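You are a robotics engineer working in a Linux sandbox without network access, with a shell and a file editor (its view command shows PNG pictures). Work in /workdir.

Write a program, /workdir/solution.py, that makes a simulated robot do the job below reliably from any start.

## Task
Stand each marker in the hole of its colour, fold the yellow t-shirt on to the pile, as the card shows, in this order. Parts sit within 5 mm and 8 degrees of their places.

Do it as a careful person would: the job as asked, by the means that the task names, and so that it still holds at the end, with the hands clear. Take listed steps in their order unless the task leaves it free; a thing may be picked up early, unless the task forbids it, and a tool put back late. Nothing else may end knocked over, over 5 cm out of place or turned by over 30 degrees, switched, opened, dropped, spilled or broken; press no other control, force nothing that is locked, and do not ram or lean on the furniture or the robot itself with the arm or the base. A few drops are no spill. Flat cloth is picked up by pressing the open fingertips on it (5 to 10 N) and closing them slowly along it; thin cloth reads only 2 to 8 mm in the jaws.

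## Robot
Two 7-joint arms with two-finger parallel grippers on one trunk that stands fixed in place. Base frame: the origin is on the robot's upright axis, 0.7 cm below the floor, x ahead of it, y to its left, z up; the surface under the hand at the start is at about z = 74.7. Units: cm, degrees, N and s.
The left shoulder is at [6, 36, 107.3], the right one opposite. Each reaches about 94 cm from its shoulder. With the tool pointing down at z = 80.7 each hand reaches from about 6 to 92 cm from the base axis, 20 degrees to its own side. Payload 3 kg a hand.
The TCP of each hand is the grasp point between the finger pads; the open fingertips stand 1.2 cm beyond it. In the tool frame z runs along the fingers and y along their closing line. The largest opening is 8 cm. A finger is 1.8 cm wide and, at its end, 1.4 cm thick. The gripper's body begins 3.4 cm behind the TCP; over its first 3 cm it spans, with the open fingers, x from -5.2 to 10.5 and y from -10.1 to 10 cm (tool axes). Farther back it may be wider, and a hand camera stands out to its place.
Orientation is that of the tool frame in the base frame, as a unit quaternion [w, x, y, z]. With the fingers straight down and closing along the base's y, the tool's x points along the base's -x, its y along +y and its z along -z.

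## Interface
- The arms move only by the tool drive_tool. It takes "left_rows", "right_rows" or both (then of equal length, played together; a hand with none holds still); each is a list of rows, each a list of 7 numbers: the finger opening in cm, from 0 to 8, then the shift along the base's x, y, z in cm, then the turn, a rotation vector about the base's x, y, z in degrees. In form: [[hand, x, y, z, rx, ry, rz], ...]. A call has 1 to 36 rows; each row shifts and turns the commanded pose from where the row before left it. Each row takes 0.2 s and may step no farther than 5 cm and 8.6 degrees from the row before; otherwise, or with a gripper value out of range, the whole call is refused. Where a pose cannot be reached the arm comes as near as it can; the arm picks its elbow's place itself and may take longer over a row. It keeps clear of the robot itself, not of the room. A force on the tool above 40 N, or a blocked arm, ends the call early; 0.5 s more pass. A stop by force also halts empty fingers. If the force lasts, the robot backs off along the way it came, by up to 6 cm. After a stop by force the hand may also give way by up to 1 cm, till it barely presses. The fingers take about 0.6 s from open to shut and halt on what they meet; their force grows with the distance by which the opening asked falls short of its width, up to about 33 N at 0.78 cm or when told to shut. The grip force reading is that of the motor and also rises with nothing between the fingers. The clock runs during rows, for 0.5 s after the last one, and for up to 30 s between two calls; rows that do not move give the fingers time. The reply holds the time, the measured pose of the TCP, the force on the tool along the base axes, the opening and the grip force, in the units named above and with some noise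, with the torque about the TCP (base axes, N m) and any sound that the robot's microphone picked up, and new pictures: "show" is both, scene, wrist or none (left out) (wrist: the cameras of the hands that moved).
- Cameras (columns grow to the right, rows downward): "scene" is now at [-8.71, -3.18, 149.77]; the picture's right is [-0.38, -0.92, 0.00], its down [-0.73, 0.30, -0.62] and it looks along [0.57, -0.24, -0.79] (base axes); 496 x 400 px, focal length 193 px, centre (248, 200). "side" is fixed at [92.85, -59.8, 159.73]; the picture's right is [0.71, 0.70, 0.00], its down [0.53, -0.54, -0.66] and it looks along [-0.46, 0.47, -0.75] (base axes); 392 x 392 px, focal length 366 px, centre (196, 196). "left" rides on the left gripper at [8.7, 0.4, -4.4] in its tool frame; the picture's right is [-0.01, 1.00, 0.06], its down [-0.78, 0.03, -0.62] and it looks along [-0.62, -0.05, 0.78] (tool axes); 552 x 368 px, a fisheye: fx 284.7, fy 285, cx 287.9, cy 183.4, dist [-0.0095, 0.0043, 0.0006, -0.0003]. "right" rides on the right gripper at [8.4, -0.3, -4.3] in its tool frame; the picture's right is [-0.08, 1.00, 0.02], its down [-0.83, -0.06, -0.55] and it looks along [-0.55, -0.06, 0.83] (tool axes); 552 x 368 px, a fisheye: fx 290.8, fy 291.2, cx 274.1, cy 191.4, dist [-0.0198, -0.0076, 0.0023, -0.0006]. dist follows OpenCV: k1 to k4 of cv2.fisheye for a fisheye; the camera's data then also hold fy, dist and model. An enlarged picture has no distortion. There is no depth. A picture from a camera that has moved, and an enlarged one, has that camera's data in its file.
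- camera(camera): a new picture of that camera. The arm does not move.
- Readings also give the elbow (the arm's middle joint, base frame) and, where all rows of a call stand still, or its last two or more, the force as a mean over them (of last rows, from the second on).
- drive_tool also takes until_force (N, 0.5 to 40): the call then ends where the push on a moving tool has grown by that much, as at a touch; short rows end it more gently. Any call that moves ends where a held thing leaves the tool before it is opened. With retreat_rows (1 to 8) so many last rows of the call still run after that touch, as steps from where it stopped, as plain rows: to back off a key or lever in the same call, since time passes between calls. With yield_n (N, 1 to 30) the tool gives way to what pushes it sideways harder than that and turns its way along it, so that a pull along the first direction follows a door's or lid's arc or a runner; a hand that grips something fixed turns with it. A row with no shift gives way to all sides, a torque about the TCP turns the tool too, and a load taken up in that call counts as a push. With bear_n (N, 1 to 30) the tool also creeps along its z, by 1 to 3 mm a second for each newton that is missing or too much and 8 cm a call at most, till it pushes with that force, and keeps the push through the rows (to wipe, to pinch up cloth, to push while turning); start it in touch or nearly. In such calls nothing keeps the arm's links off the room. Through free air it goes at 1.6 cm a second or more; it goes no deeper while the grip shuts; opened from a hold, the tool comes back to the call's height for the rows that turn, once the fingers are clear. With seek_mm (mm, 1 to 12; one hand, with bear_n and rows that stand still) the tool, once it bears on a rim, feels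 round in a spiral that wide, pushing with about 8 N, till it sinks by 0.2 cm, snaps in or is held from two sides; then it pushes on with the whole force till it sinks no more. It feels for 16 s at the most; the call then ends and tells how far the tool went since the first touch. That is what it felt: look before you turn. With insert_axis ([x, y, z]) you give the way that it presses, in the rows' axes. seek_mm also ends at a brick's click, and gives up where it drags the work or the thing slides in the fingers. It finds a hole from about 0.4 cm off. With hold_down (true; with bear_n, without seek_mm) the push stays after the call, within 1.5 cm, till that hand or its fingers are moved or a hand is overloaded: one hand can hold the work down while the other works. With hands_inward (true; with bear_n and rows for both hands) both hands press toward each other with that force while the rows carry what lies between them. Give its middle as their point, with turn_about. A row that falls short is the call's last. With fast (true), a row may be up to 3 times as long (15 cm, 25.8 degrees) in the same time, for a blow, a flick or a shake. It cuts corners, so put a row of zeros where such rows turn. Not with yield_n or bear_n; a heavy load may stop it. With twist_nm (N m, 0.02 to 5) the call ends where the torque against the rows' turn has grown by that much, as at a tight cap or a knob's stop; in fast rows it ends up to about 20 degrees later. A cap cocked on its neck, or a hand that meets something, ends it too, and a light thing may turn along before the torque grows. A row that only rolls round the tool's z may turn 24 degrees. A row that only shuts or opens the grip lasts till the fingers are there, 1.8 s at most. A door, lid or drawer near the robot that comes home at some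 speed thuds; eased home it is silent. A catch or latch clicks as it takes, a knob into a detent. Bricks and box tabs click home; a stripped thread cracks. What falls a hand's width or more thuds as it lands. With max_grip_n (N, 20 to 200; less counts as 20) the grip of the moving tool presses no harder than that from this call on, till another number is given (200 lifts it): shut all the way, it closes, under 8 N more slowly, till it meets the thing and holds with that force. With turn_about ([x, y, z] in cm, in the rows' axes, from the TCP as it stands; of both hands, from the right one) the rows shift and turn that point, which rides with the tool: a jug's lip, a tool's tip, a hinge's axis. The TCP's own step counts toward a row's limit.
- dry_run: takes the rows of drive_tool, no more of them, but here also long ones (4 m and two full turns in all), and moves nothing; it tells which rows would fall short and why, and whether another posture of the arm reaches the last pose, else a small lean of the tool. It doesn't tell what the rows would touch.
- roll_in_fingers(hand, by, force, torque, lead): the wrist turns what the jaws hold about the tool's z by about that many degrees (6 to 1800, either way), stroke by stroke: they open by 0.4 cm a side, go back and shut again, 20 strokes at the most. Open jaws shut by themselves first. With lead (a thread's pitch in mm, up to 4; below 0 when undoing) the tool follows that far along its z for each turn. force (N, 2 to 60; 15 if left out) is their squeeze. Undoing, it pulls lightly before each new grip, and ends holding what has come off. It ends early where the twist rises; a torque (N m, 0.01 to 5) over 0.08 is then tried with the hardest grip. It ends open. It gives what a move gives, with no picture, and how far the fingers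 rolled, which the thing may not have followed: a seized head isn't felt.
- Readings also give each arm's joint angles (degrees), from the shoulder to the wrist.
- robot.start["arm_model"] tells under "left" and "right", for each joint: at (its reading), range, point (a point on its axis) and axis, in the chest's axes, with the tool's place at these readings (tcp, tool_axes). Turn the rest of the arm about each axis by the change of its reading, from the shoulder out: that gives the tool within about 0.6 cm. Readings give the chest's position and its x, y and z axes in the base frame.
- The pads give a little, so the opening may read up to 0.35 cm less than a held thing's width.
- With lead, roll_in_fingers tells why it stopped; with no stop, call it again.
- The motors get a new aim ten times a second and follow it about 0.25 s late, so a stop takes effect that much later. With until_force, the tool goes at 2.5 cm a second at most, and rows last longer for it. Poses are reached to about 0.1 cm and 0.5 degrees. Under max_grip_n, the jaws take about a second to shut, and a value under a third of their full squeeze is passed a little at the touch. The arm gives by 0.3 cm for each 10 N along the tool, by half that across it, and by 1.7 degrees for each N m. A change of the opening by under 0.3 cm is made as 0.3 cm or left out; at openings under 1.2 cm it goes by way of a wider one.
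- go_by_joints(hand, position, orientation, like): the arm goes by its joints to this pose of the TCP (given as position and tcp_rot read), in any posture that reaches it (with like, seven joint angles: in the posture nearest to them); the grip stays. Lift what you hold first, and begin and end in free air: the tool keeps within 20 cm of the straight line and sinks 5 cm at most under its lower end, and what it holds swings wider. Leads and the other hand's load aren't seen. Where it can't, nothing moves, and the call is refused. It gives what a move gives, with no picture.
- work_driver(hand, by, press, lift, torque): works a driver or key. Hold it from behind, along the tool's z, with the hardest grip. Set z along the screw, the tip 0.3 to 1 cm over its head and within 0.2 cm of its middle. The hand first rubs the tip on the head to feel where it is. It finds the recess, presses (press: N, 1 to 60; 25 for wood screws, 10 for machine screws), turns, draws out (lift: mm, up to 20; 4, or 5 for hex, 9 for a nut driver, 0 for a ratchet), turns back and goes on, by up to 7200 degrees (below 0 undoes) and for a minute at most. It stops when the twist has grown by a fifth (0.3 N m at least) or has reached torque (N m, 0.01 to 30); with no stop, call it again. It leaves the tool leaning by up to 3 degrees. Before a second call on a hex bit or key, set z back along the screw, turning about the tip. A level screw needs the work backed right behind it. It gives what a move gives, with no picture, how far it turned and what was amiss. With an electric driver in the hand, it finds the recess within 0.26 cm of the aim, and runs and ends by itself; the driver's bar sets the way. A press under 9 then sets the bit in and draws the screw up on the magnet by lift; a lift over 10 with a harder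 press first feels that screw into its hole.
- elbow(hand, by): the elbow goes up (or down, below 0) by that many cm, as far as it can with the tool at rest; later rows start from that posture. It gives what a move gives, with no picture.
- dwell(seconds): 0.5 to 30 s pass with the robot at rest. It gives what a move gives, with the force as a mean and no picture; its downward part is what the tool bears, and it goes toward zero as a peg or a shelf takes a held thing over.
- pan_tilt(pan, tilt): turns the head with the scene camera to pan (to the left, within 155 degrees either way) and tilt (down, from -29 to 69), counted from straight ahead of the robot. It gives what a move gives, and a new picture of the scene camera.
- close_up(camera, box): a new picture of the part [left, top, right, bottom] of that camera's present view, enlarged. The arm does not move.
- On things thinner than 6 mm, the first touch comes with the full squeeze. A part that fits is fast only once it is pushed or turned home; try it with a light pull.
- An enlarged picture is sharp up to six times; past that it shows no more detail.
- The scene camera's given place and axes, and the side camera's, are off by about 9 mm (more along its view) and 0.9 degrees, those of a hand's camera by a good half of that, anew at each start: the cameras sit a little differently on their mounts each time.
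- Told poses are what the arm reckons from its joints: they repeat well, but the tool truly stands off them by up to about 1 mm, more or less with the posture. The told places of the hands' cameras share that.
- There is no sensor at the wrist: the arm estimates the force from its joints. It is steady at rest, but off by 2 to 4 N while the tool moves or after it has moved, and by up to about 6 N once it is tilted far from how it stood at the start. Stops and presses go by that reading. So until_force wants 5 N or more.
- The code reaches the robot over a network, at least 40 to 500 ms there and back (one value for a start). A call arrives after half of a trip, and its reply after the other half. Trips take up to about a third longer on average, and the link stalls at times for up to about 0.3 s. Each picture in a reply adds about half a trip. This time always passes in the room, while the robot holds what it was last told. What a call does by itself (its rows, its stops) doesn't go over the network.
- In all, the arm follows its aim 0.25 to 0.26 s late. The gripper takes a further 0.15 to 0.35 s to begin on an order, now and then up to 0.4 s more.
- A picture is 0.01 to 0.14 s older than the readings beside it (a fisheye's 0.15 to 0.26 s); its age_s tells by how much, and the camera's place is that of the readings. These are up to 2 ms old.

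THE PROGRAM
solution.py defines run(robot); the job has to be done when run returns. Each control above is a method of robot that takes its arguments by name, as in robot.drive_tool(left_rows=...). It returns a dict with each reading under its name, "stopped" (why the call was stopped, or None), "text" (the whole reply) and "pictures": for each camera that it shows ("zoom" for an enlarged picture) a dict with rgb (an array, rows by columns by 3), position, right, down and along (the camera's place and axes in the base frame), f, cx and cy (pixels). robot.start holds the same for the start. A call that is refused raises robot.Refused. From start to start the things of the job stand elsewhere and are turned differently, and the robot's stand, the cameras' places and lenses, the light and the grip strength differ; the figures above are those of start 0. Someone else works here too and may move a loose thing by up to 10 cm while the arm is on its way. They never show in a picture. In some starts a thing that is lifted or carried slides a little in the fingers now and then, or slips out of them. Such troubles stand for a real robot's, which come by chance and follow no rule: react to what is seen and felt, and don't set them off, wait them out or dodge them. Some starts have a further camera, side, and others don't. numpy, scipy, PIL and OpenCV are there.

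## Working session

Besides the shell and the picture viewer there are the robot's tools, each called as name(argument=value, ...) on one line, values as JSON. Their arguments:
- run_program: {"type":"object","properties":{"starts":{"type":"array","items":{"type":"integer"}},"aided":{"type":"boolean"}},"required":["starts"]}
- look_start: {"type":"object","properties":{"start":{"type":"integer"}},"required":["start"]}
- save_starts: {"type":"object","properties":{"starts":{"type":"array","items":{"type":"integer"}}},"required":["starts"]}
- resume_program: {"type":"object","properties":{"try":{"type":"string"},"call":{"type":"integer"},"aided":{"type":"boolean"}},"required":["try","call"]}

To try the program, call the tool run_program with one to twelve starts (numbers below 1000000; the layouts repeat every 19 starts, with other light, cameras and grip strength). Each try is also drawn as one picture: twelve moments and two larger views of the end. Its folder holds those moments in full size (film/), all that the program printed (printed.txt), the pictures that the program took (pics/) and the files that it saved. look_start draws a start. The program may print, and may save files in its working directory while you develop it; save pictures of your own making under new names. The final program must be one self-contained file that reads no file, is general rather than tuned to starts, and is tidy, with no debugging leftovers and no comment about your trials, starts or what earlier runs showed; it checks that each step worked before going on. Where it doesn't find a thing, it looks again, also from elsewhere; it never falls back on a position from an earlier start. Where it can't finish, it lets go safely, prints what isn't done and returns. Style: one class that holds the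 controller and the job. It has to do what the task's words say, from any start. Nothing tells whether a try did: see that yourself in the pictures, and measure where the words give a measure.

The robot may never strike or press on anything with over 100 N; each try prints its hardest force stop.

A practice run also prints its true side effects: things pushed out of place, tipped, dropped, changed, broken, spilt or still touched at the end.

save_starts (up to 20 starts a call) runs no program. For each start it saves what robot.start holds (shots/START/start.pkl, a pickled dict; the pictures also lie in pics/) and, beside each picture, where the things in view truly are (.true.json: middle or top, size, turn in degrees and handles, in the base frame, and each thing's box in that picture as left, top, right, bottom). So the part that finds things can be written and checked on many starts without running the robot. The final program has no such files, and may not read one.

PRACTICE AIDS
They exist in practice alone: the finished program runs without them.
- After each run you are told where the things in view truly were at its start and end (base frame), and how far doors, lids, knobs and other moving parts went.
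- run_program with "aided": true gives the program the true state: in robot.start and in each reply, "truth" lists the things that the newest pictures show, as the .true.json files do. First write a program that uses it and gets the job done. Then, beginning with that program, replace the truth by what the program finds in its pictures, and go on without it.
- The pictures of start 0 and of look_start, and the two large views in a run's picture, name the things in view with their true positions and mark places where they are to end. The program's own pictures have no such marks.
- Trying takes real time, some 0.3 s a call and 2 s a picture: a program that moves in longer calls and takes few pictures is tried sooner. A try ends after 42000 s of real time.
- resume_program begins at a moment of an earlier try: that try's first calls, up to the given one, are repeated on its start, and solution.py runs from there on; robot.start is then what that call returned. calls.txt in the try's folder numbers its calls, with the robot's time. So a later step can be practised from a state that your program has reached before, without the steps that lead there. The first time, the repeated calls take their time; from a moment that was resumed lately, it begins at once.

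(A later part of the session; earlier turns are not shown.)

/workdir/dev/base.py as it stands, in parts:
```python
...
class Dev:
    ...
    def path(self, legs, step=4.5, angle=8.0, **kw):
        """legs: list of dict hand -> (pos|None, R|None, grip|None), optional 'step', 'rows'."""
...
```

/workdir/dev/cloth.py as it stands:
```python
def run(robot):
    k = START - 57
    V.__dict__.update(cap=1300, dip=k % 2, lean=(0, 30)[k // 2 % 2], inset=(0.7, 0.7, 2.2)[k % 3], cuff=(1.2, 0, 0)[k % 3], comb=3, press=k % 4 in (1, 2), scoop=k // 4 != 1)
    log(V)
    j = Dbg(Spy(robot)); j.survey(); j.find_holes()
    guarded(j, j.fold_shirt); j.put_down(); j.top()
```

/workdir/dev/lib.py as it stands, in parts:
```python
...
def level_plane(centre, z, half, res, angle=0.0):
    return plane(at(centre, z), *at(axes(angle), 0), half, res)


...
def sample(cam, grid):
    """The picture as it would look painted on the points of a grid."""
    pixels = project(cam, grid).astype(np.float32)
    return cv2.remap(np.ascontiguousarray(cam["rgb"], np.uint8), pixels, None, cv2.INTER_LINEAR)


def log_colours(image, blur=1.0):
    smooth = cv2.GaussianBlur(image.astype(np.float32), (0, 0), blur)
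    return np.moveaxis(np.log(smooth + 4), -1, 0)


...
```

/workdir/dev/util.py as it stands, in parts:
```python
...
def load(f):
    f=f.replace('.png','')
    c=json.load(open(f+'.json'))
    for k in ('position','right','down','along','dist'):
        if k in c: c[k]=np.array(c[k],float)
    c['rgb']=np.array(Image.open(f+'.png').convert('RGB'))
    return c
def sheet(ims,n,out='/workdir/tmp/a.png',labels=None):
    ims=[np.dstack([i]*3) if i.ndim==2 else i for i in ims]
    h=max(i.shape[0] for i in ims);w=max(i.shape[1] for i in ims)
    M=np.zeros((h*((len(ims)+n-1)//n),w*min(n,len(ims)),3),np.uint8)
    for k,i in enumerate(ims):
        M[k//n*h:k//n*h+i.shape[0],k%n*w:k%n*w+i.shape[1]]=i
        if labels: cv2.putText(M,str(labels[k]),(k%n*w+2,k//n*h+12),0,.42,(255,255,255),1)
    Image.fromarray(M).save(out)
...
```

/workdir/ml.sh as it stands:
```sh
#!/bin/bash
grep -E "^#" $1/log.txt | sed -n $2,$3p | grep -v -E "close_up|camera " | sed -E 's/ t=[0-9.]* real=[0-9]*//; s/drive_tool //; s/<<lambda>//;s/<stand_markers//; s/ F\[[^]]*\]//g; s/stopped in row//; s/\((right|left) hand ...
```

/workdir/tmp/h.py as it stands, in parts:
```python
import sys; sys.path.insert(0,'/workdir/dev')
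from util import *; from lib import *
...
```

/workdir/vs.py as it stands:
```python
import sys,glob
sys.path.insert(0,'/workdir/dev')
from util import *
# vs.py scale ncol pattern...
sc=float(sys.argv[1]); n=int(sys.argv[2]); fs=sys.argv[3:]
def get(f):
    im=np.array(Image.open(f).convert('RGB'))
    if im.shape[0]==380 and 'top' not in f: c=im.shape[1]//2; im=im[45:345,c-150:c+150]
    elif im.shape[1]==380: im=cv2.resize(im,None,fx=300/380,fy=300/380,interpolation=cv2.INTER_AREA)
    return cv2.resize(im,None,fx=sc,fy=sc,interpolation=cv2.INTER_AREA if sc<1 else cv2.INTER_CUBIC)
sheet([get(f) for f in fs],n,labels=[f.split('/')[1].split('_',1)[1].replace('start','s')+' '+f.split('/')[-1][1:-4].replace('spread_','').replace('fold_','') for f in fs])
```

run_program(starts=[57,58,59,60,61,62,63,64,65,66,67,68], aided=true)

```text
start 57: the program ran to its end; ended at 211 s after 81 calls; force stops 0; side effects: none; picture: runs/029_start57/film.png
truly, at the start (base frame, cm): fabric marker middle [45.6, -42.6, 76.0], turned 12.0 degrees; fabric marker middle [52.1, -41.7, 76.0], turned 11.0 degrees; fabric marker middle [40.9, -42.6, 76.0], turned -3.0 degrees; yellow t-shirt middle [49.7, -5.0, 77.5], its own corners (two of the hem, then the upper outer ends) [[56.0, -6.2, 75.8], [54.6, 0.5, 74.8], [40.3, 3.1, 75.0], [59.5, -2.9, 74.8]], the middle of its top edge [50.0, -6.4, 74.9], 21% lying open; marker board middle [50.4, -41.3, 75.0], turned -82.0 degrees; marker stand middle [58.6, -40.1, 77.4], turned -82.0 degrees; folded t-shirt middle [45.6, 27.9, 78.2]
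truly, at the end (base frame, cm): fabric marker middle [45.6, -42.6, 76.0], turned 12.0 degrees; fabric marker middle [52.1, -41.7, 76.0], turned 11.0 degrees; fabric marker middle [40.9, -42.6, 76.0], turned -3.0 degrees; yellow t-shirt middle [52.7, -10.0, 75.6], its own corners (two of the hem, then the upper outer ends) [[34.9, 6.2, 76.7], [63.7, 7.0, 75.4], [72.5, -19.2, 74.8], [35.5, -23.3, 75.0]], the middle of its top edge [55.8, -21.0, 74.8], 71% lying open
EXC ValueError('time cap')

start 58: the program ran to its end; ended at 174 s after 62 calls; force stops 0; side effects: none; picture: runs/029_start58/film.png
truly, at the start (base frame, cm): fabric marker middle [43.0, -49.9, 75.1], turned 23.0 degrees; fabric marker middle [47.5, -49.5, 75.1], turned 10.0 degrees; fabric marker middle [37.3, -51.4, 75.1], turned 26.0 degrees; yellow t-shirt middle [49.2, -9.8, 76.8], its own corners (two of the hem, then the upper outer ends) [[42.9, -15.3, 73.9], [47.8, -16.2, 74.6], [52.6, -17.2, 73.8], [41.6, -9.6, 73.8]], the middle of its top edge [54.4, -10.2, 73.9], 18% lying open; marker board middle [47.2, -50.6, 74.0], turned -84.0 degrees; marker stand middle [56.5, -49.7, 76.6], turned -84.0 degrees; folded t-shirt middle [46.8, 17.9, 77.3]; folded t-shirt middle [46.9, 18.3, 75.3]; shirt board middle [46.5, 18.1, 74.0], turned -61.0 degrees
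truly, at the end (base frame, cm): fabric marker middle [43.0, -49.9, 75.1], turned 23.0 degrees; fabric marker middle [47.5, -49.5, 75.1], turned 10.0 degrees; fabric marker middle [37.3, -51.4, 75.1], turned 26.0 degrees; yellow t-shirt middle [46.0, -18.7, 76.5], its own corners (two of the hem, then the upper outer ends) [[45.6, -31.4, 73.9], [53.8, -18.8, 74.9], [48.5, -6.3, 75.4], [43.3, -15.1, 73.8]], the middle of its top edge [52.4, -15.0, 73.9], 22% lying open
EXC ValueError('time cap')

start 59: the program ran to its end; ended at 359 s after 125 calls; force stops 0; side effects: none; picture: runs/029_start59/film.png
truly, at the start (base frame, cm): fabric marker middle [45.7, -29.2, 74.9], turned 14.0 degrees; fabric marker middle [52.2, -28.8, 74.9], turned 16.0 degrees; fabric marker middle [41.4, -31.5, 74.9], turned 16.0 degrees; yellow t-shirt middle [44.4, 10.5, 76.8], its own corners (two of the hem, then the upper outer ends) [[36.6, 9.6, 73.7], [43.7, 10.9, 73.7], [49.9, 1.0, 73.7], [38.5, 17.9, 73.7]], the middle of its top edge [52.9, 8.8, 74.1], 20% lying open; marker board middle [49.9, -28.6, 73.9], turned -79.0 degrees; marker stand middle [58.3, -27.0, 76.3], turned -79.0 degrees; folded t-shirt middle [49.8, 36.8, 77.1]; folded t-shirt middle [50.1, 37.1, 75.1]; shirt board middle [49.6, 37.1, 73.9], turned -93.0 degrees; folding card middle [87.9, 9.0, 86.9], turned -78.0 degrees
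truly, at the end (base frame, cm): fabric marker middle [45.7, -29.2, 74.9], turned 14.0 degrees; fabric marker middle [52.2, -28.8, 74.9], turned 16.0 degrees; fabric marker middle [41.4, -31.5, 74.9], turned 16.0 degrees; yellow t-shirt middle [39.0, -6.7, 74.9], its own corners (two of the hem, then the upper outer ends) [[29.3, -6.0, 76.1], [35.1, -15.9, 75.8], [43.8, -19.0, 73.8], [37.1, -3.5, 74.8]], the middle of its top edge [27.0, -8.8, 73.8], 30% lying open
EXC RuntimeError('the folded t-shirt could not be pinched')

start 60: the program ran to its end; ended at 335 s after 111 calls; force stops 0; side effects: none; picture: runs/029_start60/film.png
truly, at the start (base frame, cm): fabric marker middle [45.9, -36.7, 74.7], turned 5.0 degrees; fabric marker middle [49.5, -37.4, 74.7], turned 7.0 degrees; fabric marker middle [41.6, -39.3, 74.7], turned 17.0 degrees; yellow t-shirt middle [41.9, 1.1, 76.3], its own corners (two of the hem, then the upper outer ends) [[45.3, 4.5, 73.6], [41.7, -0.1, 74.5], [30.0, 2.7, 73.5], [52.8, -6.1, 73.5]], the middle of its top edge [32.6, -1.7, 73.6], 23% lying open; marker board middle [49.8, -37.2, 73.7], turned -83.0 degrees; marker stand middle [58.1, -36.2, 76.1], turned -83.0 degrees
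truly, at the end (base frame, cm): fabric marker middle [45.9, -36.7, 74.7], turned 5.0 degrees; fabric marker middle [49.6, -37.5, 74.7], turned 7.0 degrees; fabric marker middle [41.6, -39.3, 74.7], turned 17.0 degrees; yellow t-shirt middle [53.2, -7.4, 74.2], its own corners (two of the hem, then the upper outer ends) [[66.0, 10.5, 75.1], [77.0, -1.5, 74.7], [59.5, -28.8, 75.2], [46.0, -13.1, 75.1]], the middle of its top edge [36.4, -18.9, 73.9], 74% lying open
EXC RuntimeError('a side of the t-shirt could not be pinched')

start 61: the program ran to its end; ended at 214 s after 84 calls; force stops 0; side effects: none; picture: runs/029_start61/film.png
truly, at the start (base frame, cm): fabric marker middle [40.5, -39.8, 75.3], turned 140.0 degrees; fabric marker middle [45.9, -40.7, 75.3], turned -45.0 degrees; fabric marker middle [35.7, -38.4, 75.3], turned -23.0 degrees; yellow t-shirt middle [42.4, -0.4, 76.9], its own corners (two of the hem, then the upper outer ends) [[33.9, -0.6, 74.9], [39.2, -4.7, 74.1], [51.3, -8.7, 74.1], [35.7, 1.5, 74.1]], the middle of its top edge [48.1, -0.7, 74.7], 20% lying open; marker stand middle [53.6, -41.6, 76.6], turned -96.0 degrees; marker board middle [44.9, -40.6, 74.3], turned -96.0 degrees
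truly, at the end (base frame, cm): fabric marker middle [40.5, -39.8, 75.3], turned 140.0 degrees; fabric marker middle [45.9, -40.7, 75.3], turned -45.0 degrees; fabric marker middle [35.7, -38.4, 75.3], turned -23.0 degrees; yellow t-shirt middle [46.4, -3.3, 75.0], its own corners (two of the hem, then the upper outer ends) [[58.8, -7.6, 74.2], [39.4, -21.9, 74.8], [61.2, -14.8, 74.2], [40.3, 18.3, 74.6]], the middle of its top edge [54.6, 9.1, 74.2], 52% lying open
EXC ValueError('time cap')

start 62: the program ran to its end; ended at 184 s after 66 calls; force stops 0; side effects: none; picture: runs/029_start62/film.png
truly, at the start (base frame, cm): fabric marker middle [47.0, -20.9, 74.5], turned -138.0 degrees; fabric marker middle [52.1, -19.6, 74.5], turned -166.0 degrees; fabric marker middle [41.2, -21.1, 74.5], turned 24.0 degrees; yellow t-shirt middle [39.0, 18.2, 76.5], its own corners (two of the hem, then the upper outer ends) [[42.5, 23.3, 73.4], [38.1, 17.0, 74.8], [30.2, 23.1, 73.7], [48.8, 11.9, 73.4]], the middle of its top edge [31.4, 20.5, 73.4], 19% lying open; folding card middle [86.7, 20.4, 86.5], turned -83.0 degrees; marker stand middle [59.8, -19.0, 75.8], turned -86.0 degrees; marker board middle [50.5, -19.6, 73.6], turned -86.0 degrees; tea towel middle [70.1, -59.1, 75.0], its own corners [[58.9, -64.4, 73.3], [67.2, -58.7, 73.4], [78.5, -64.4, 73.3], [66.4, -49.1, 73.3]], 24% lying open
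truly, at the end (base frame, cm): fabric marker middle [47.0, -20.9, 74.5], turned -138.0 degrees; fabric marker middle [52.1, -19.6, 74.5], turned -166.0 degrees; fabric marker middle [41.2, -21.1, 74.5], turned 24.0 degrees; yellow t-shirt middle [44.9, 13.1, 74.5], its own corners (two of the hem, then the upper outer ends) [[35.5, 35.4, 74.7], [59.8, 20.5, 74.6], [44.2, -0.2, 75.3], [60.7, 14.2, 74.4]], the middle of its top edge [40.4, 0.0, 73.4], 40% lying open
EXC ValueError('time cap')

start 63: the program ran to its end; ended at 412 s after 144 calls; force stops 0; side effects: none; picture: runs/029_start63/film.png
truly, at the start (base frame, cm): fabric marker middle [48.9, -24.5, 75.6], turned 7.0 degrees; fabric marker middle [55.2, -24.5, 75.6], turned -24.0 degrees; fabric marker middle [43.5, -22.9, 75.6], turned -7.0 degrees; yellow t-shirt middle [54.6, 16.4, 77.5], its own corners (two of the hem, then the upper outer ends) [[46.7, 16.6, 74.5], [54.0, 16.9, 74.4], [58.7, 6.2, 74.4], [49.8, 24.5, 74.4]], the middle of its top edge [62.8, 13.5, 74.8], 20% lying open; marker stand middle [61.8, -24.5, 76.9], turned -95.0 degrees; marker board middle [53.0, -23.6, 74.6], turned -95.0 degrees
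truly, at the end (base frame, cm): fabric marker middle [48.9, -24.6, 75.6], turned 8.0 degrees; fabric marker middle [55.2, -24.5, 75.6], turned -24.0 degrees; fabric marker middle [43.5, -23.0, 75.6], turned -7.0 degrees; yellow t-shirt middle [64.7, 51.0, 79.9], its own corners (two of the hem, then the upper outer ends) [[73.7, 59.2, 78.9], [75.8, 46.9, 79.5], [69.8, 48.7, 80.9], [63.7, 60.7, 75.2]], the middle of its top edge [73.0, 56.3, 81.4], 29% lying open

start 64: the program ran to its end; ended at 192 s after 69 calls; force stops 0; side effects: none; picture: runs/029_start64/film.png
truly, at the start (base frame, cm): fabric marker middle [49.2, -30.8, 75.8], turned -165.0 degrees; fabric marker middle [54.1, -30.8, 75.8], turned 19.0 degrees; fabric marker middle [44.1, -32.2, 75.8], turned 23.0 degrees; yellow t-shirt middle [48.2, 5.6, 77.3], its own corners (two of the hem, then the upper outer ends) [[51.8, 7.5, 74.6], [44.4, 8.2, 74.6], [37.7, 5.0, 74.6], [50.6, -2.3, 74.6]], the middle of its top edge [39.8, 2.6, 75.6], 22% lying open; marker board middle [52.7, -31.7, 74.8], turned -84.0 degrees; marker stand middle [61.9, -30.6, 77.3], turned -84.0 degrees; folding card middle [90.0, 5.4, 87.7], turned -84.0 degrees
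truly, at the end (base frame, cm): fabric marker middle [49.2, -30.8, 75.8], turned -165.0 degrees; fabric marker middle [54.1, -30.8, 75.8], turned 19.0 degrees; fabric marker middle [44.1, -32.2, 75.8], turned 23.0 degrees; yellow t-shirt middle [48.2, 2.6, 76.1], its own corners (two of the hem, then the upper outer ends) [[66.5, -7.0, 75.3], [59.5, 17.3, 75.3], [40.3, 18.8, 74.6], [37.0, -11.0, 74.6]], the middle of its top edge [52.4, -0.9, 75.9], 46% lying open; folded t-shirt middle [42.6, 42.9, 78.0]
EXC ValueError('time cap')

start 65: the program crashed; ended at 10 s after 5 calls; force stops 0; side effects: none; picture: runs/029_start65/film.png
truly, at the start (base frame, cm): fabric marker middle [50.5, -44.1, 76.1], turned -179.0 degrees; fabric marker middle [55.4, -44.7, 76.1], turned 20.0 degrees; fabric marker middle [43.8, -46.3, 76.1], turned 21.0 degrees; yellow t-shirt middle [45.2, -5.7, 78.0], its own corners (two of the hem, then the upper outer ends) [[50.2, -1.9, 75.0], [46.0, -4.6, 75.0], [36.0, -10.5, 74.9], [54.4, -7.8, 74.9]], the middle of its top edge [43.7, -14.0, 75.1], 21% lying open; marker board middle [53.6, -43.7, 75.1], turned -78.0 degrees; folded t-shirt middle [50.9, 30.7, 78.4]; marker stand middle [62.9, -41.7, 77.6], turned -78.0 degrees; folded t-shirt middle [51.2, 31.0, 76.4]; shirt board middle [50.6, 31.0, 75.1], turned -89.0 degrees; folding card middle [93.8, -9.8, 88.1], turned -76.0 degrees
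truly, at the end (base frame, cm): fabric marker middle [50.5, -44.1, 76.1], turned -179.0 degrees; fabric marker middle [55.4, -44.7, 76.1], turned 20.0 degrees; fabric marker middle [43.8, -46.3, 76.1], turned 21.0 degrees; yellow t-shirt middle [45.2, -5.7, 78.0], its own corners (two of the hem, then the upper outer ends) [[50.2, -1.9, 75.0], [46.0, -4.6, 75.0], [36.0, -10.5, 74.9], [54.4, -7.8, 74.9]], the middle of its top edge [43.7, -14.0, 75.1], 21% lying open
Traceback (most recent call last):
  File "solution.py", line 1706, in run
    j = Dbg(Spy(robot)); j.survey(); j.find_holes()
                         ~~~~~~~~^^
  File "solution.py", line 648, in survey
    self.pile_spot, self.board_spot = self.find_boards()
                                      ~~~~~~~~~~~~~~~~^^
  File "solution.py", line 643, in find_boards
    raise RuntimeError("the pile and the markers' board are not to be seen")
RuntimeError: the pile and the markers' board are not to be seen

start 66: the program ran to its end; ended at 173 s after 68 calls; force stops 0; side effects: none; picture: runs/029_start66/film.png
truly, at the start (base frame, cm): fabric marker middle [50.0, -42.1, 74.6], turned -20.0 degrees; fabric marker middle [55.1, -42.1, 74.6], turned -16.0 degrees; fabric marker middle [42.8, -40.5, 74.6], turned 3.0 degrees; yellow t-shirt middle [53.7, -5.3, 75.8], its own corners (two of the hem, then the upper outer ends) [[62.1, -8.0, 73.4], [56.7, -5.3, 73.4], [48.7, 6.6, 73.3], [57.3, -11.8, 73.3]], the middle of its top edge [44.4, -0.5, 73.8], 22% lying open; marker board middle [53.0, -42.5, 73.5], turned -101.0 degrees; marker stand middle [61.8, -44.2, 76.0], turned -101.0 degrees; folded t-shirt middle [64.2, 28.4, 76.7]
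truly, at the end (base frame, cm): fabric marker middle [50.0, -42.1, 74.6], turned -20.0 degrees; fabric marker middle [55.1, -42.1, 74.6], turned -16.0 degrees; fabric marker middle [42.8, -40.5, 74.6], turned 3.0 degrees; yellow t-shirt middle [46.5, -5.9, 74.6], its own corners (two of the hem, then the upper outer ends) [[37.1, -25.3, 73.6], [58.1, -8.1, 73.4], [41.9, 13.2, 73.5], [61.2, -17.5, 73.7]], the middle of its top edge [45.6, -6.9, 75.9], 33% lying open
EXC ValueError('time cap')

start 67: the program ran to its end; ended at 233 s after 87 calls; force stops 0; side effects: none; picture: runs/029_start67/film.png
truly, at the start (base frame, cm): fabric marker middle [43.3, -42.3, 74.7], turned -3.0 degrees; fabric marker middle [48.3, -42.9, 74.7], turned 14.0 degrees; fabric marker middle [37.1, -43.6, 74.7], turned -168.0 degrees; yellow t-shirt middle [44.8, -1.6, 76.6], its own corners (two of the hem, then the upper outer ends) [[36.9, -2.1, 73.5], [44.1, -1.2, 73.5], [49.7, -11.5, 73.5], [39.3, 6.0, 73.5]], the middle of its top edge [53.2, -3.9, 73.9], 20% lying open; marker board middle [46.8, -42.3, 73.7], turned -84.0 degrees; marker stand middle [55.7, -41.4, 76.2], turned -84.0 degrees
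truly, at the end (base frame, cm): fabric marker middle [43.3, -42.3, 74.7], turned -3.0 degrees; fabric marker middle [48.3, -42.9, 74.7], turned 14.0 degrees; fabric marker middle [37.1, -43.6, 74.7], turned -168.0 degrees; yellow t-shirt middle [51.6, -13.1, 74.4], its own corners (two of the hem, then the upper outer ends) [[35.0, 4.4, 75.9], [62.6, 3.8, 74.4], [65.7, -16.7, 73.5], [35.6, -26.0, 74.8]], the middle of its top edge [53.7, -24.9, 73.6], 63% lying open
EXC ValueError('time cap')

start 68: the program ran to its end; ended at 197 s after 78 calls; force stops 0; side effects: none; picture: runs/029_start68/film.png
truly, at the start (base frame, cm): fabric marker middle [37.8, -52.3, 75.8], turned -35.0 degrees; fabric marker middle [44.9, -52.6, 75.8], turned 171.0 degrees; fabric marker middle [33.6, -52.0, 75.8], turned -26.0 degrees; yellow t-shirt middle [45.4, -14.8, 77.6], its own corners (two of the hem, then the upper outer ends) [[41.3, -20.0, 75.6], [39.7, -19.7, 74.7], [47.7, -23.7, 74.6], [37.8, -7.4, 74.6]], the middle of its top edge [51.9, -16.8, 75.0], 19% lying open; marker stand middle [51.9, -54.5, 77.1], turned -98.0 degrees; folded t-shirt middle [57.1, 19.0, 78.1]; marker board middle [43.0, -53.4, 74.8], turned -98.0 degrees; folded t-shirt middle [57.4, 19.2, 76.1]; shirt board middle [56.9, 19.5, 74.8], turned -111.0 degrees; folding card middle [86.1, -17.4, 87.8], turned -86.0 degrees
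truly, at the end (base frame, cm): fabric marker middle [37.8, -52.3, 75.8], turned -35.0 degrees; fabric marker middle [44.9, -52.6, 75.8], turned 171.0 degrees; fabric marker middle [33.6, -52.0, 75.8], turned -26.0 degrees; yellow t-shirt middle [49.4, -20.9, 75.3], its own corners (two of the hem, then the upper outer ends) [[56.8, -26.4, 75.8], [37.7, -39.0, 74.9], [68.8, -32.9, 75.4], [39.8, -9.4, 74.6]], the middle of its top edge [60.8, -8.5, 74.7], 58% lying open
EXC ValueError('time cap')
```

```bash
cd /workdir; cat > vr.py <<'EOF'
# vr.py size ncol first run... : one row per run
import sys; sys.path.insert(0,'/workdir/dev')
from util import *
S,n,f0=int(sys.argv[1]),int(sys.argv[2]),int(sys.argv[3]); ims=[];L=[]
for r in sys.argv[4:]:
    al=[f for f in sorted(glob.glob(r+'/v*.png'),key=lambda f:int(f.split('/v')[-1].split('_')[0])) if 'top' not in f][f0:f0+n]
    for f in al:
        im=np.array(Image.open(f).convert('RGB'))
        if im.shape[0]==380: c=im.shape[1]//2; im=im[45:345,c-150:c+150]
        ims.append(cv2.resize(im,(S,S),interpolation=cv2.INTER_AREA)); L.append(r.split('start')[1]+' '+f.split('/v')[-1][:-4].replace('spread_',''))
    ims+=[np.zeros((S,S,3),np.uint8)]*(n-len(al)); L+=['']*(n-len(al))
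sheet(ims,n,labels=L)
EOF
python3 vr.py 150 13 0 runs/029_start{57,58,61,62,64,66,67,68}; for s in 57 58 61 62 64 66 67 68; do echo $s $(grep -E "^(hanging|fit)" runs/029_start$s/log.txt | sed -E 's/\[.*\]//;s/fit False/F/;s/fit True/T/;s/hanging/| H/;s/True/1/g;s/False/0/g'); done
```

```text
57 F 0.252 T 0.511 | H 1 0 9.0 0.59 33.6 | H 1 0 7.2 0.548 37.1 | H 1 0 5.8 0.529 39.2 F 0.487 T 0.799 | H 1 0 9.6 0.9 25.4 | H 1 0 8.4 0.905 30.4 | H 1 0 7.0 0.911 33.8 F 0.736 T 0.905 | H 1 1 0.0 1.0 28.3
58 F 0.222 T 0.46 F 0.455 T 0.738 | H 1 0 1.2 0.515 24.0 F 0.426 T 0.701
61 F 0.252 T 0.502 F 0.308 T 0.585 F 0.28 T 0.58 | H 1 0 5.4 0.541 25.6 | H 1 0 4.6 0.524 27.3 | H 1 0 4.2 0.519 28.5 F 0.575 T 0.767 | H 1 0 6.8 0.56 31.3 | H 1 0 6.2 0.528 33.5 | H 1 0 5.4 0.512 35.2
62 F 0.232 T 0.466 F 0.271 T 0.546 F 0.279 T 0.541 | H 1 0 7.0 0.565 26.5 | H 1 0 6.4 0.55 29.2 | H 1 0 5.4 0.543 31.2
64 F 0.295 T 0.541 | H 1 0 6.3 0.452 25.4 | H 1 0 5.2 0.436 27.7 | H 1 0 4.2 0.437 29.1 F 0.396 T 0.664 F 0.335 T 0.654 | H 1 1 4.0 0.993 26.7
66 F 0.276 T 0.565 | H 1 0 5.8 0.41 26.8 | H 1 0 5.2 0.41 28.6 | H 1 0 4.6 0.413 30.0 F 0.451 T 0.753 | H 1 0 6.2 0.484 25.7 | H 1 0 5.6 0.474 27.9 | H 1 0 4.8 0.47 29.6
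67 F 0.278 T 0.544 | H 1 0 7.6 0.712 26.3 | H 1 0 6.0 0.696 29.5 | H 1 0 5.0 0.704 31.3 F 0.659 T 0.836 | H 1 0 10.0 0.859 25.3 | H 1 0 8.7 0.869 30.7 | H 1 0 7.2 0.873 34.3 F 0.749 T 0.933 | H 1 1 1.2 1.0 28.3 | H 1 1 0.0 1.0 28.3
68 F 0.259 T 0.517 | H 1 0 5.0 0.513 26.2 | H 1 0 4.8 0.517 27.6 | H 1 0 4.9 0.504 28.9 F 0.601 T 0.848 | H 1 0 4.2 0.371 25.6 F 0.357 T 0.652 | H 1 0 5.4 0.891 28.1 | H 1 0 5.0 0.899 29.7 | H 1 0 4.2 0.885 30.9
```

View /workdir/tmp/a.png

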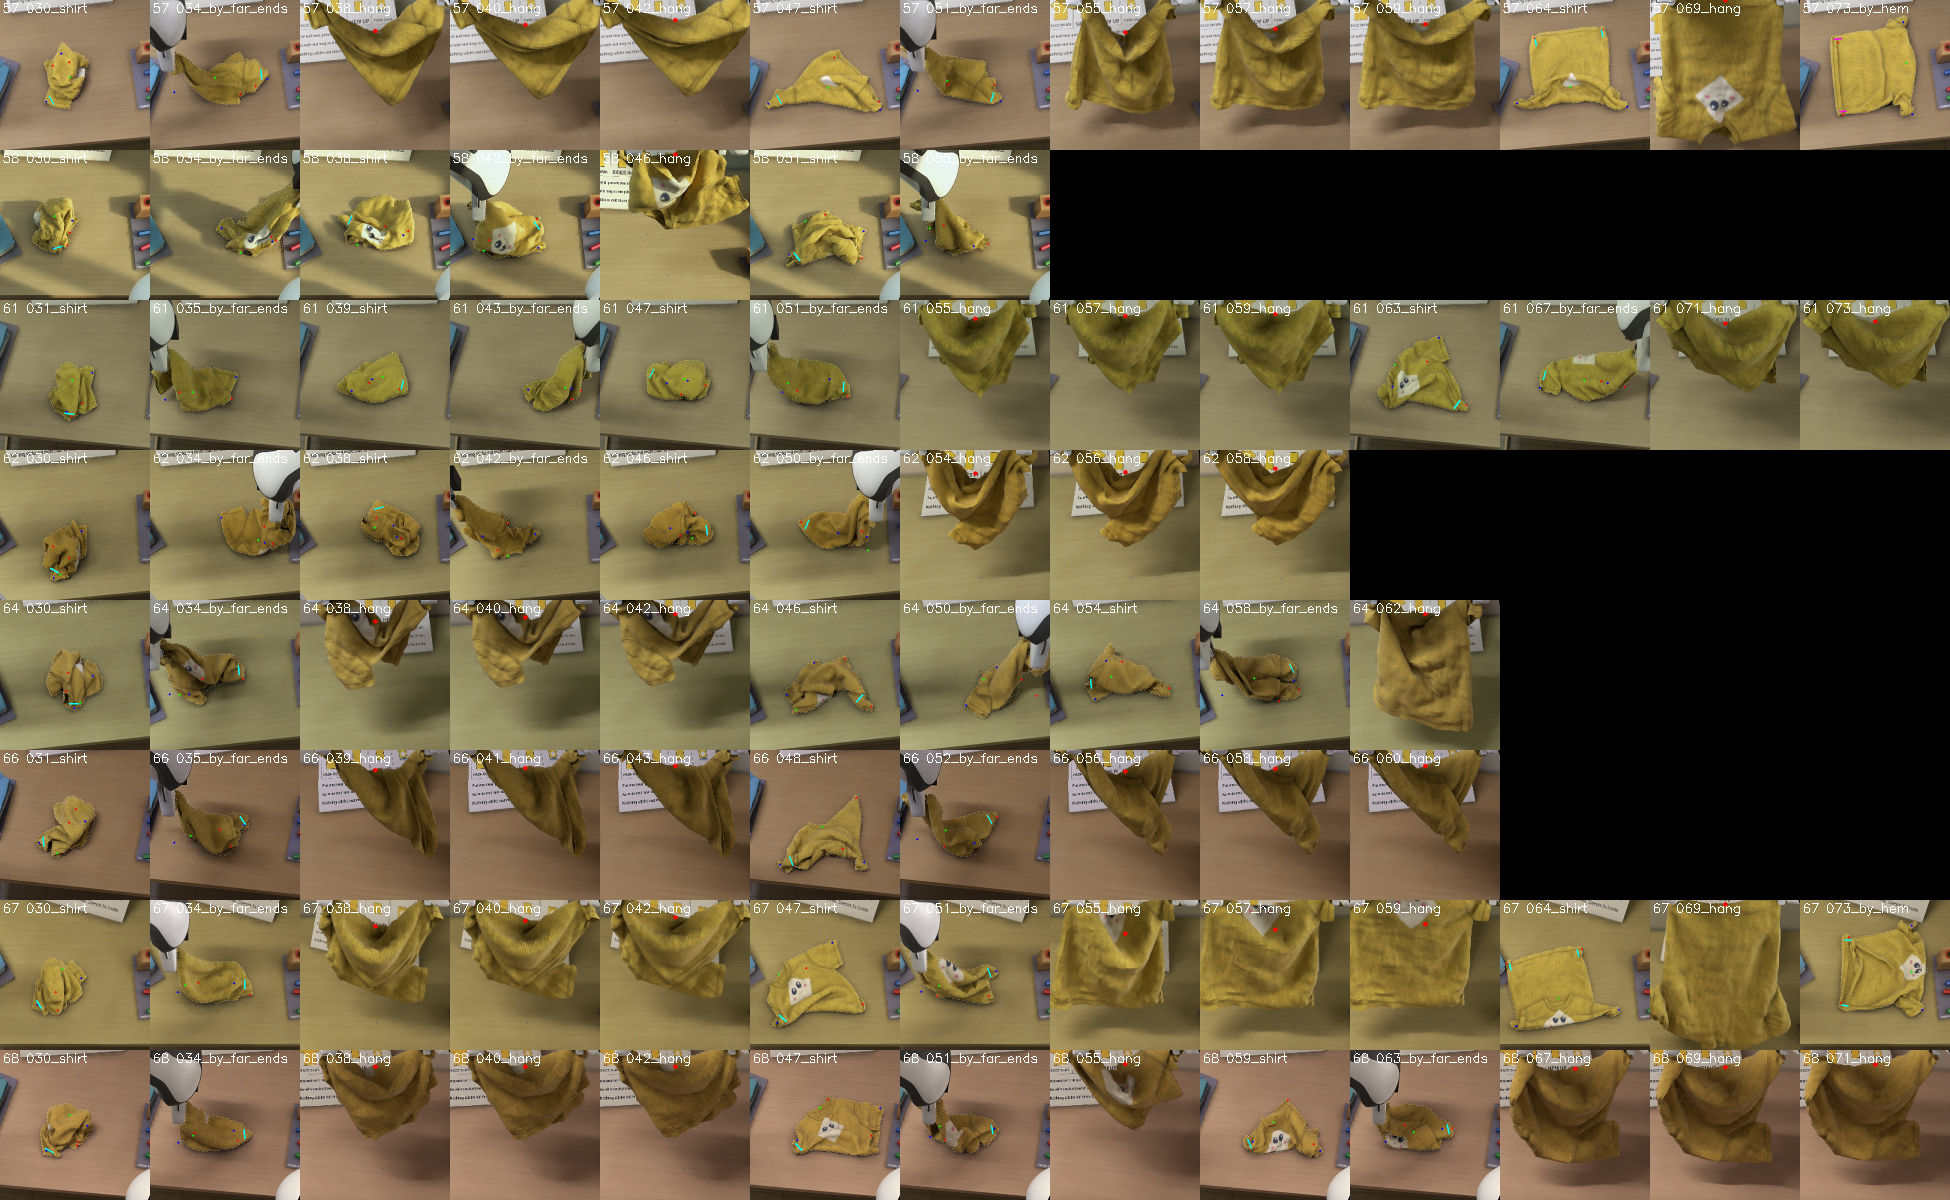

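```bash
cd /workdir && head -qn1 runs/029_start{59,60,63}/log.txt; python3 vb.py 0.15 6 runs/029_start{59,60,63}; cp tmp/a.png tmp/b.png; python3 vs.py 0.8 6 runs/029_start{59,60,63}/s[0-9]*.png runs/029_start63/v*top.png; for s in 59 60 63; do echo == $s; ./ml.sh runs/029_start$s 1 300 | grep -E "fold_side|hem_up|packet|slide|lay_on" | grep -v -E "let_go|park" | sed 's/<fold_shirt//;s/<guarded//;s/pinch<pinch/P/'; done
```

```text
namespace(cap=1300, dip=0, lean=30, inset=2.2, cuff=0, comb=3, press=True, scoop=True)
namespace(cap=1300, dip=1, lean=30, inset=0.7, cuff=1.2, comb=3, press=False, scoop=True)
namespace(cap=1300, dip=0, lean=30, inset=0.7, cuff=1.2, comb=3, press=True, scoop=False)
== 59
#76 P<fold_side l[56.71,21.19,75.07] gap0.24 r[32.13,13.77,75.37] gap0.45 
#77 carry<fold_side l[60.19,14.27,77.19] gap0.24 r[42.26,-5.62,77.44] gap0.42 
#85 P<fold_side l[68.31,0.11,75.17] gap0.53 r[43.24,-17.13,75.39] gap0.35 
#86 carry<fold_side l[64.7,6.86,77.14] gap0.45 r[40.87,-13.11,78.09] gap0.17 
#99 P<fold_hem_up l[58.04,15.4,75.31] gap0.49 r[67.02,5.47,75.26] gap0.42 
#100 carry<fold_hem_up l[30.15,-5.44,77.32] gap0.49 r[37.08,-16.97,77.08] gap0.42 
#109 P<take_packet l[42.24,2.67,75.66] gap1.96 r[47.89,-13.47,84.5] gap2.1 STOP  7 (left hand): the held thing left the tool; the commanded pose is now the measured one
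#110 P<take_packet l[42.22,2.62,75.81] gap0.73 r[47.86,-13.45,84.52] gap0.0 
#115 P<take_packet l[40.47,2.51,75.59] gap0.77 r[47.38,-13.69,82.59] gap0.0 
#120 P<take_packet l[39.81,2.7,75.46] gap0.88 r[47.36,-13.77,82.37] gap0.0 
== 60
#82 P<fold_side l[51.03,19.19,75.43] gap0.24 r[27.41,1.9,74.83] gap0.19 
#83 carry<fold_side l[61.44,9.91,76.87] gap0.24 r[45.55,-14.11,77.32] gap0.19 
#90 P<fold_side l[72.97,-0.46,74.89] gap0.24 r[60.41,-28.28,79.36] gap0.0 
#95 P<fold_side l[73.52,-0.45,74.91] gap0.26 r[60.27,-28.35,79.3] gap0.0 
#100 P<fold_side l[74.15,-0.64,74.87] gap0.38 r[59.53,-27.7,79.19] gap0.0 
#105 P<fold_side l[74.98,-1.17,75.03] gap0.43 r[58.9,-27.23,79.07] gap0.0 
== 63
#82 P<fold_side l[62.3,27.93,75.76] gap0.39 r[32.82,12.42,75.93] gap0.28 
#83 carry<fold_side l[68.59,16.9,77.78] gap0.22 r[39.1,0.98,78.31] gap0.28 
#91 P<fold_side l[76.43,2.35,75.91] gap0.39 r[49.89,-13.19,76.15] gap0.31 
#92 carry<fold_side l[70.08,13.44,77.78] gap0.31 r[45.12,-4.95,78.98] gap0.31 
#106 P<fold_hem_up l[67.09,21.2,75.89] gap0.36 r[71.68,9.62,76.05] gap0.42 
#107 carry<fold_hem_up l[35.41,-0.64,77.86] gap0.36 r[45.32,-8.31,77.93] gap0.39 
#113 travel<slide_pile l[53.11,46.23,76.86] gap7.76 
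#114 slide_pile l[53.1,46.22,76.3] gap7.76 STOP  5  changed by as much as was asked; the commanded pose now lies on the row's line,as far along as th
#115 slide_pile l[53.17,46.29,76.26] gap7.98 
#116 slide_pile l[41.7,26.36,76.24] gap7.95 
#117 slide_pile l[39.46,25.5,82.41] gap8.01 
#128 P<take_packet l[47.24,9.09,76.35] gap2.1 r[56.71,-2.36,76.12] gap2.04 STOP  7 (left hand): the held thing left the tool; the commanded pose is now the measured one
#129 P<take_packet l[47.21,9.07,76.52] gap0.87 r[56.69,-2.35,76.12] gap0.45 
#130 carry<take_packet l[44.08,5.56,105.31] gap0.76 r[49.79,-8.46,105.37] gap0.42 
#131 carry<lay_on_pile l[43.33,35.68,81.9] gap0.76 r[48.25,20.88,82.03] gap0.42 
#134 travel<slide_pile l[41.55,26.87,77.32] gap7.76 
#135 slide_pile l[41.48,26.9,76.36] gap8.01 STOP  5  changed by as much as was asked; the commanded pose now lies on the row's line,as far along as th
#136 slide_pile l[41.49,26.89,76.34] gap7.95 
#137 slide_pile l[54.05,46.44,76.31] gap8.01 
#138 slide_pile l[52.22,45.97,83.08] gap8.01 
```

View /workdir/tmp/b.png

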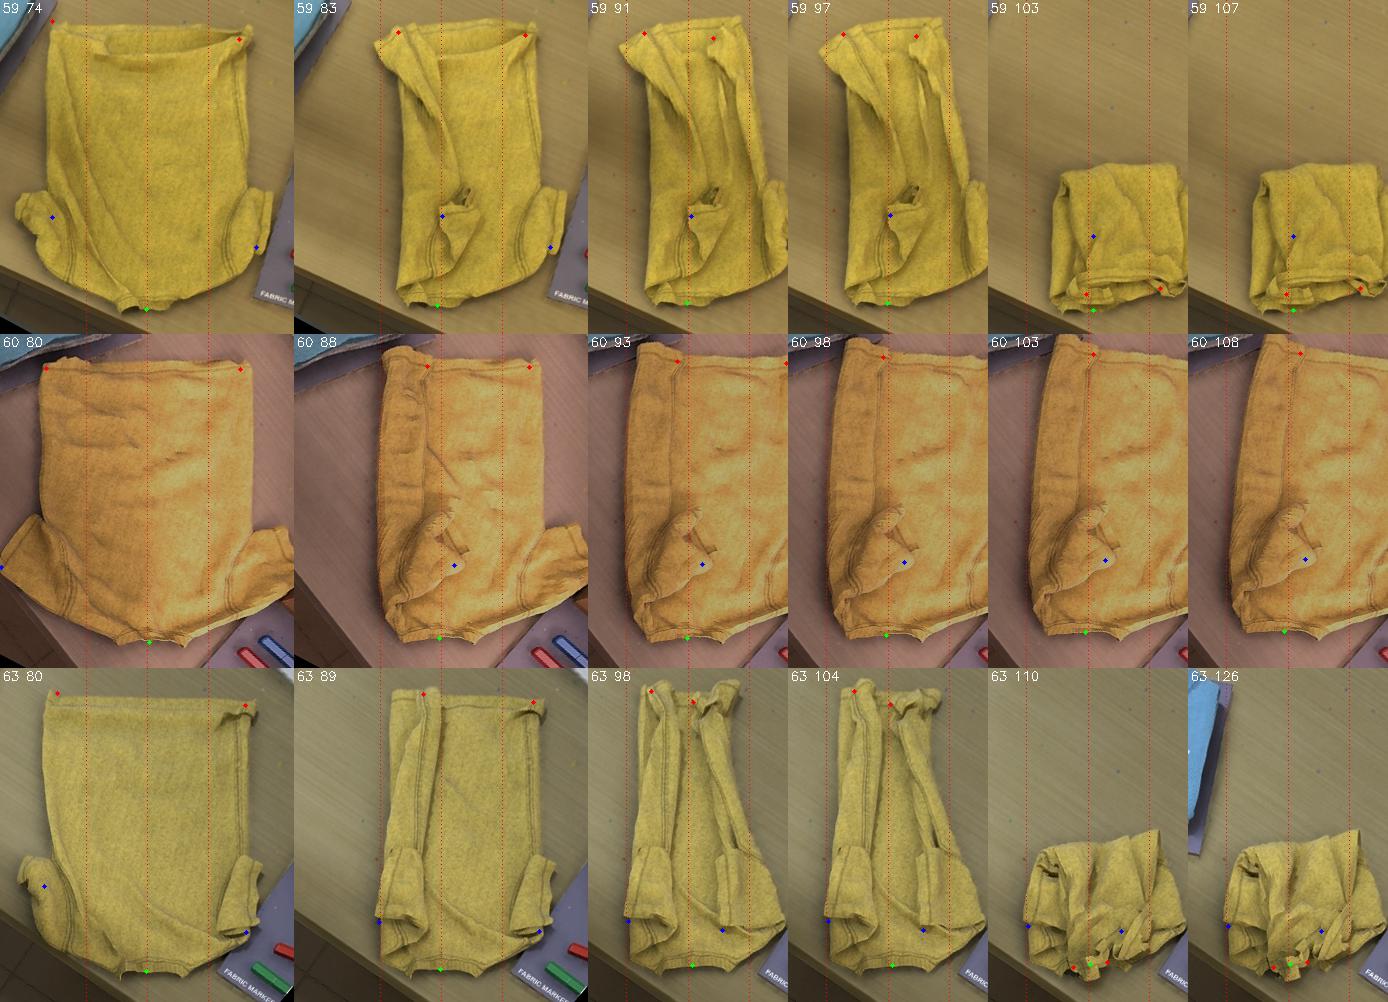

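View /workdir/tmp/a.png

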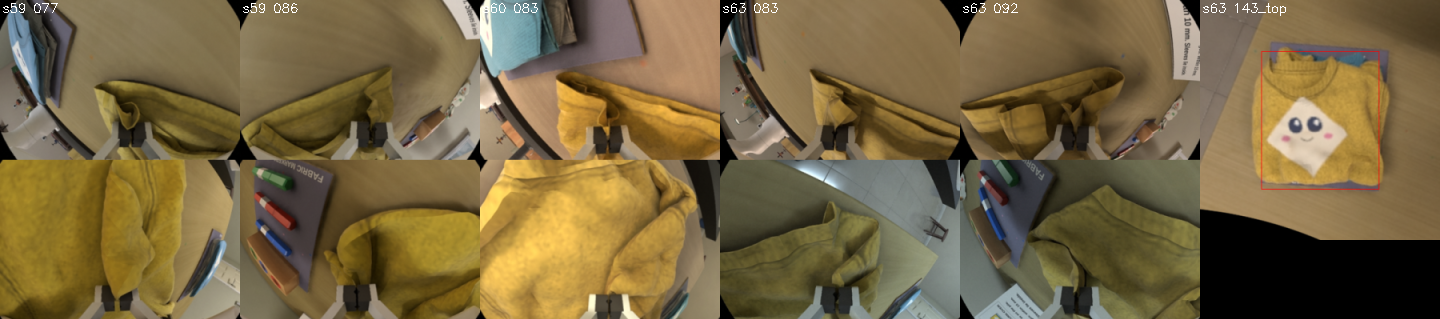

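```bash
cd /workdir/dev && cat > t16.py <<'EOF'
from util import *; from lib import *
ims=[]
for r in ['029_start65','029_start60','029_start61','024_start16']:
    cam=load(sorted(f for f in glob.glob(f'../runs/{r}/pics/*scene.png') if '/000_' not in f)[0]); g=level_plane((55,0),76.2,(30,85),.4); im=sample(cam,g); ims.append(im)
    rr,gg,b=log_colours(im,.5); m=(slice(40,110),slice(120,305)); print(r,np.median((b-rr)[m]),np.median((gg-rr)[m]),np.sort((b-rr).ravel())[-900],np.sort((gg-rr).ravel())[-900])
sheet(ims,2)
EOF
python3 t16.py
```

```text
029_start65 -0.51902056 -0.20515132 0.24445009 0.21605921
029_start60 -0.39075255 -0.26183653 0.36064816 0.22762871
029_start61 -0.3775649 -0.0690825 0.4765463 0.3741269
024_start16 -0.36935854 -0.18131113 0.448833 0.38216114
```

View /workdir/tmp/a.png

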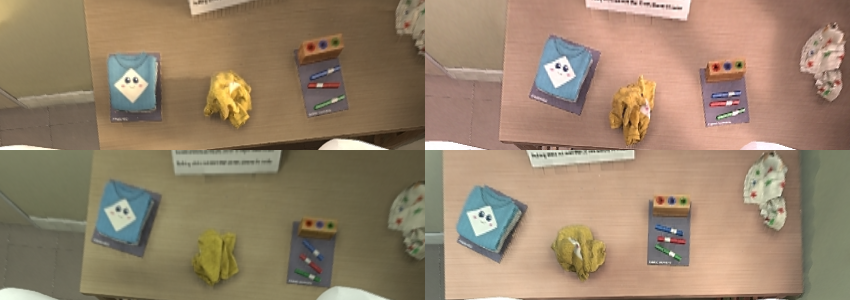

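```bash
cd /workdir/dev && cat > t16.py <<'EOF'
from util import *; from lib import *
np.set_printoptions(precision=2,suppress=True,linewidth=200)
D={}
for r in sorted(glob.glob('../runs/02[1-9]_*'))+sorted(glob.glob('../runs/00[5-9]_*')):
    fs=sorted(f for f in glob.glob(f'{r}/pics/*scene.png') if '/000_' not in f)
    if not fs: continue
    cam=load(fs[0]); g=level_plane((55,0),76.2,(30,85),.4); im=sample(cam,g); rr,gg,b=log_colours(im,.5); m=(slice(40,110),slice(120,305))
    c=np.dstack([rr-gg,gg-b]); f=c.reshape(-1,2)
    D[r.split('start')[1]]=[*np.median(c[m].reshape(-1,2),0),*np.median(f[np.argsort((b+gg-2*rr).ravel())[-1500:]],0),*np.median(f[np.argsort((rr+gg-2*b).ravel())[-1200:]],0)]
A=np.array(list(D.values())); print(len(A),'mean',A.mean(0),'\nstd',A.std(0),'\nmin',A.min(0),'\nmax',A.max(0))
for k in (.5,.75,1): B=A[:,2:]-k*np.tile(A[:,:2]-A[:,:2].mean(0),2); print(k,B.std(0),B.min(0),B.max(0))
EOF
python3 t16.py
```

```text
51 mean [ 0.15  0.32 -0.35 -0.14  0.2   0.77] 
std [0.07 0.11 0.07 0.07 0.06 0.12] 
min [ 0.05  0.12 -0.48 -0.29  0.06  0.53] 
max [ 0.28  0.62 -0.22  0.02  0.33  1.05]
0.5 [0.06 0.07 0.05 0.1 ] [-0.45 -0.27  0.1   0.61] [-0.22  0.03  0.28  0.98]
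0.75 [0.06 0.09 0.05 0.1 ] [-0.46 -0.34  0.09  0.61] [-0.21  0.04  0.27  0.99]
1 [0.06 0.11 0.05 0.11] [-0.49 -0.42  0.08  0.59] [-0.21  0.07  0.29  1.02]
```

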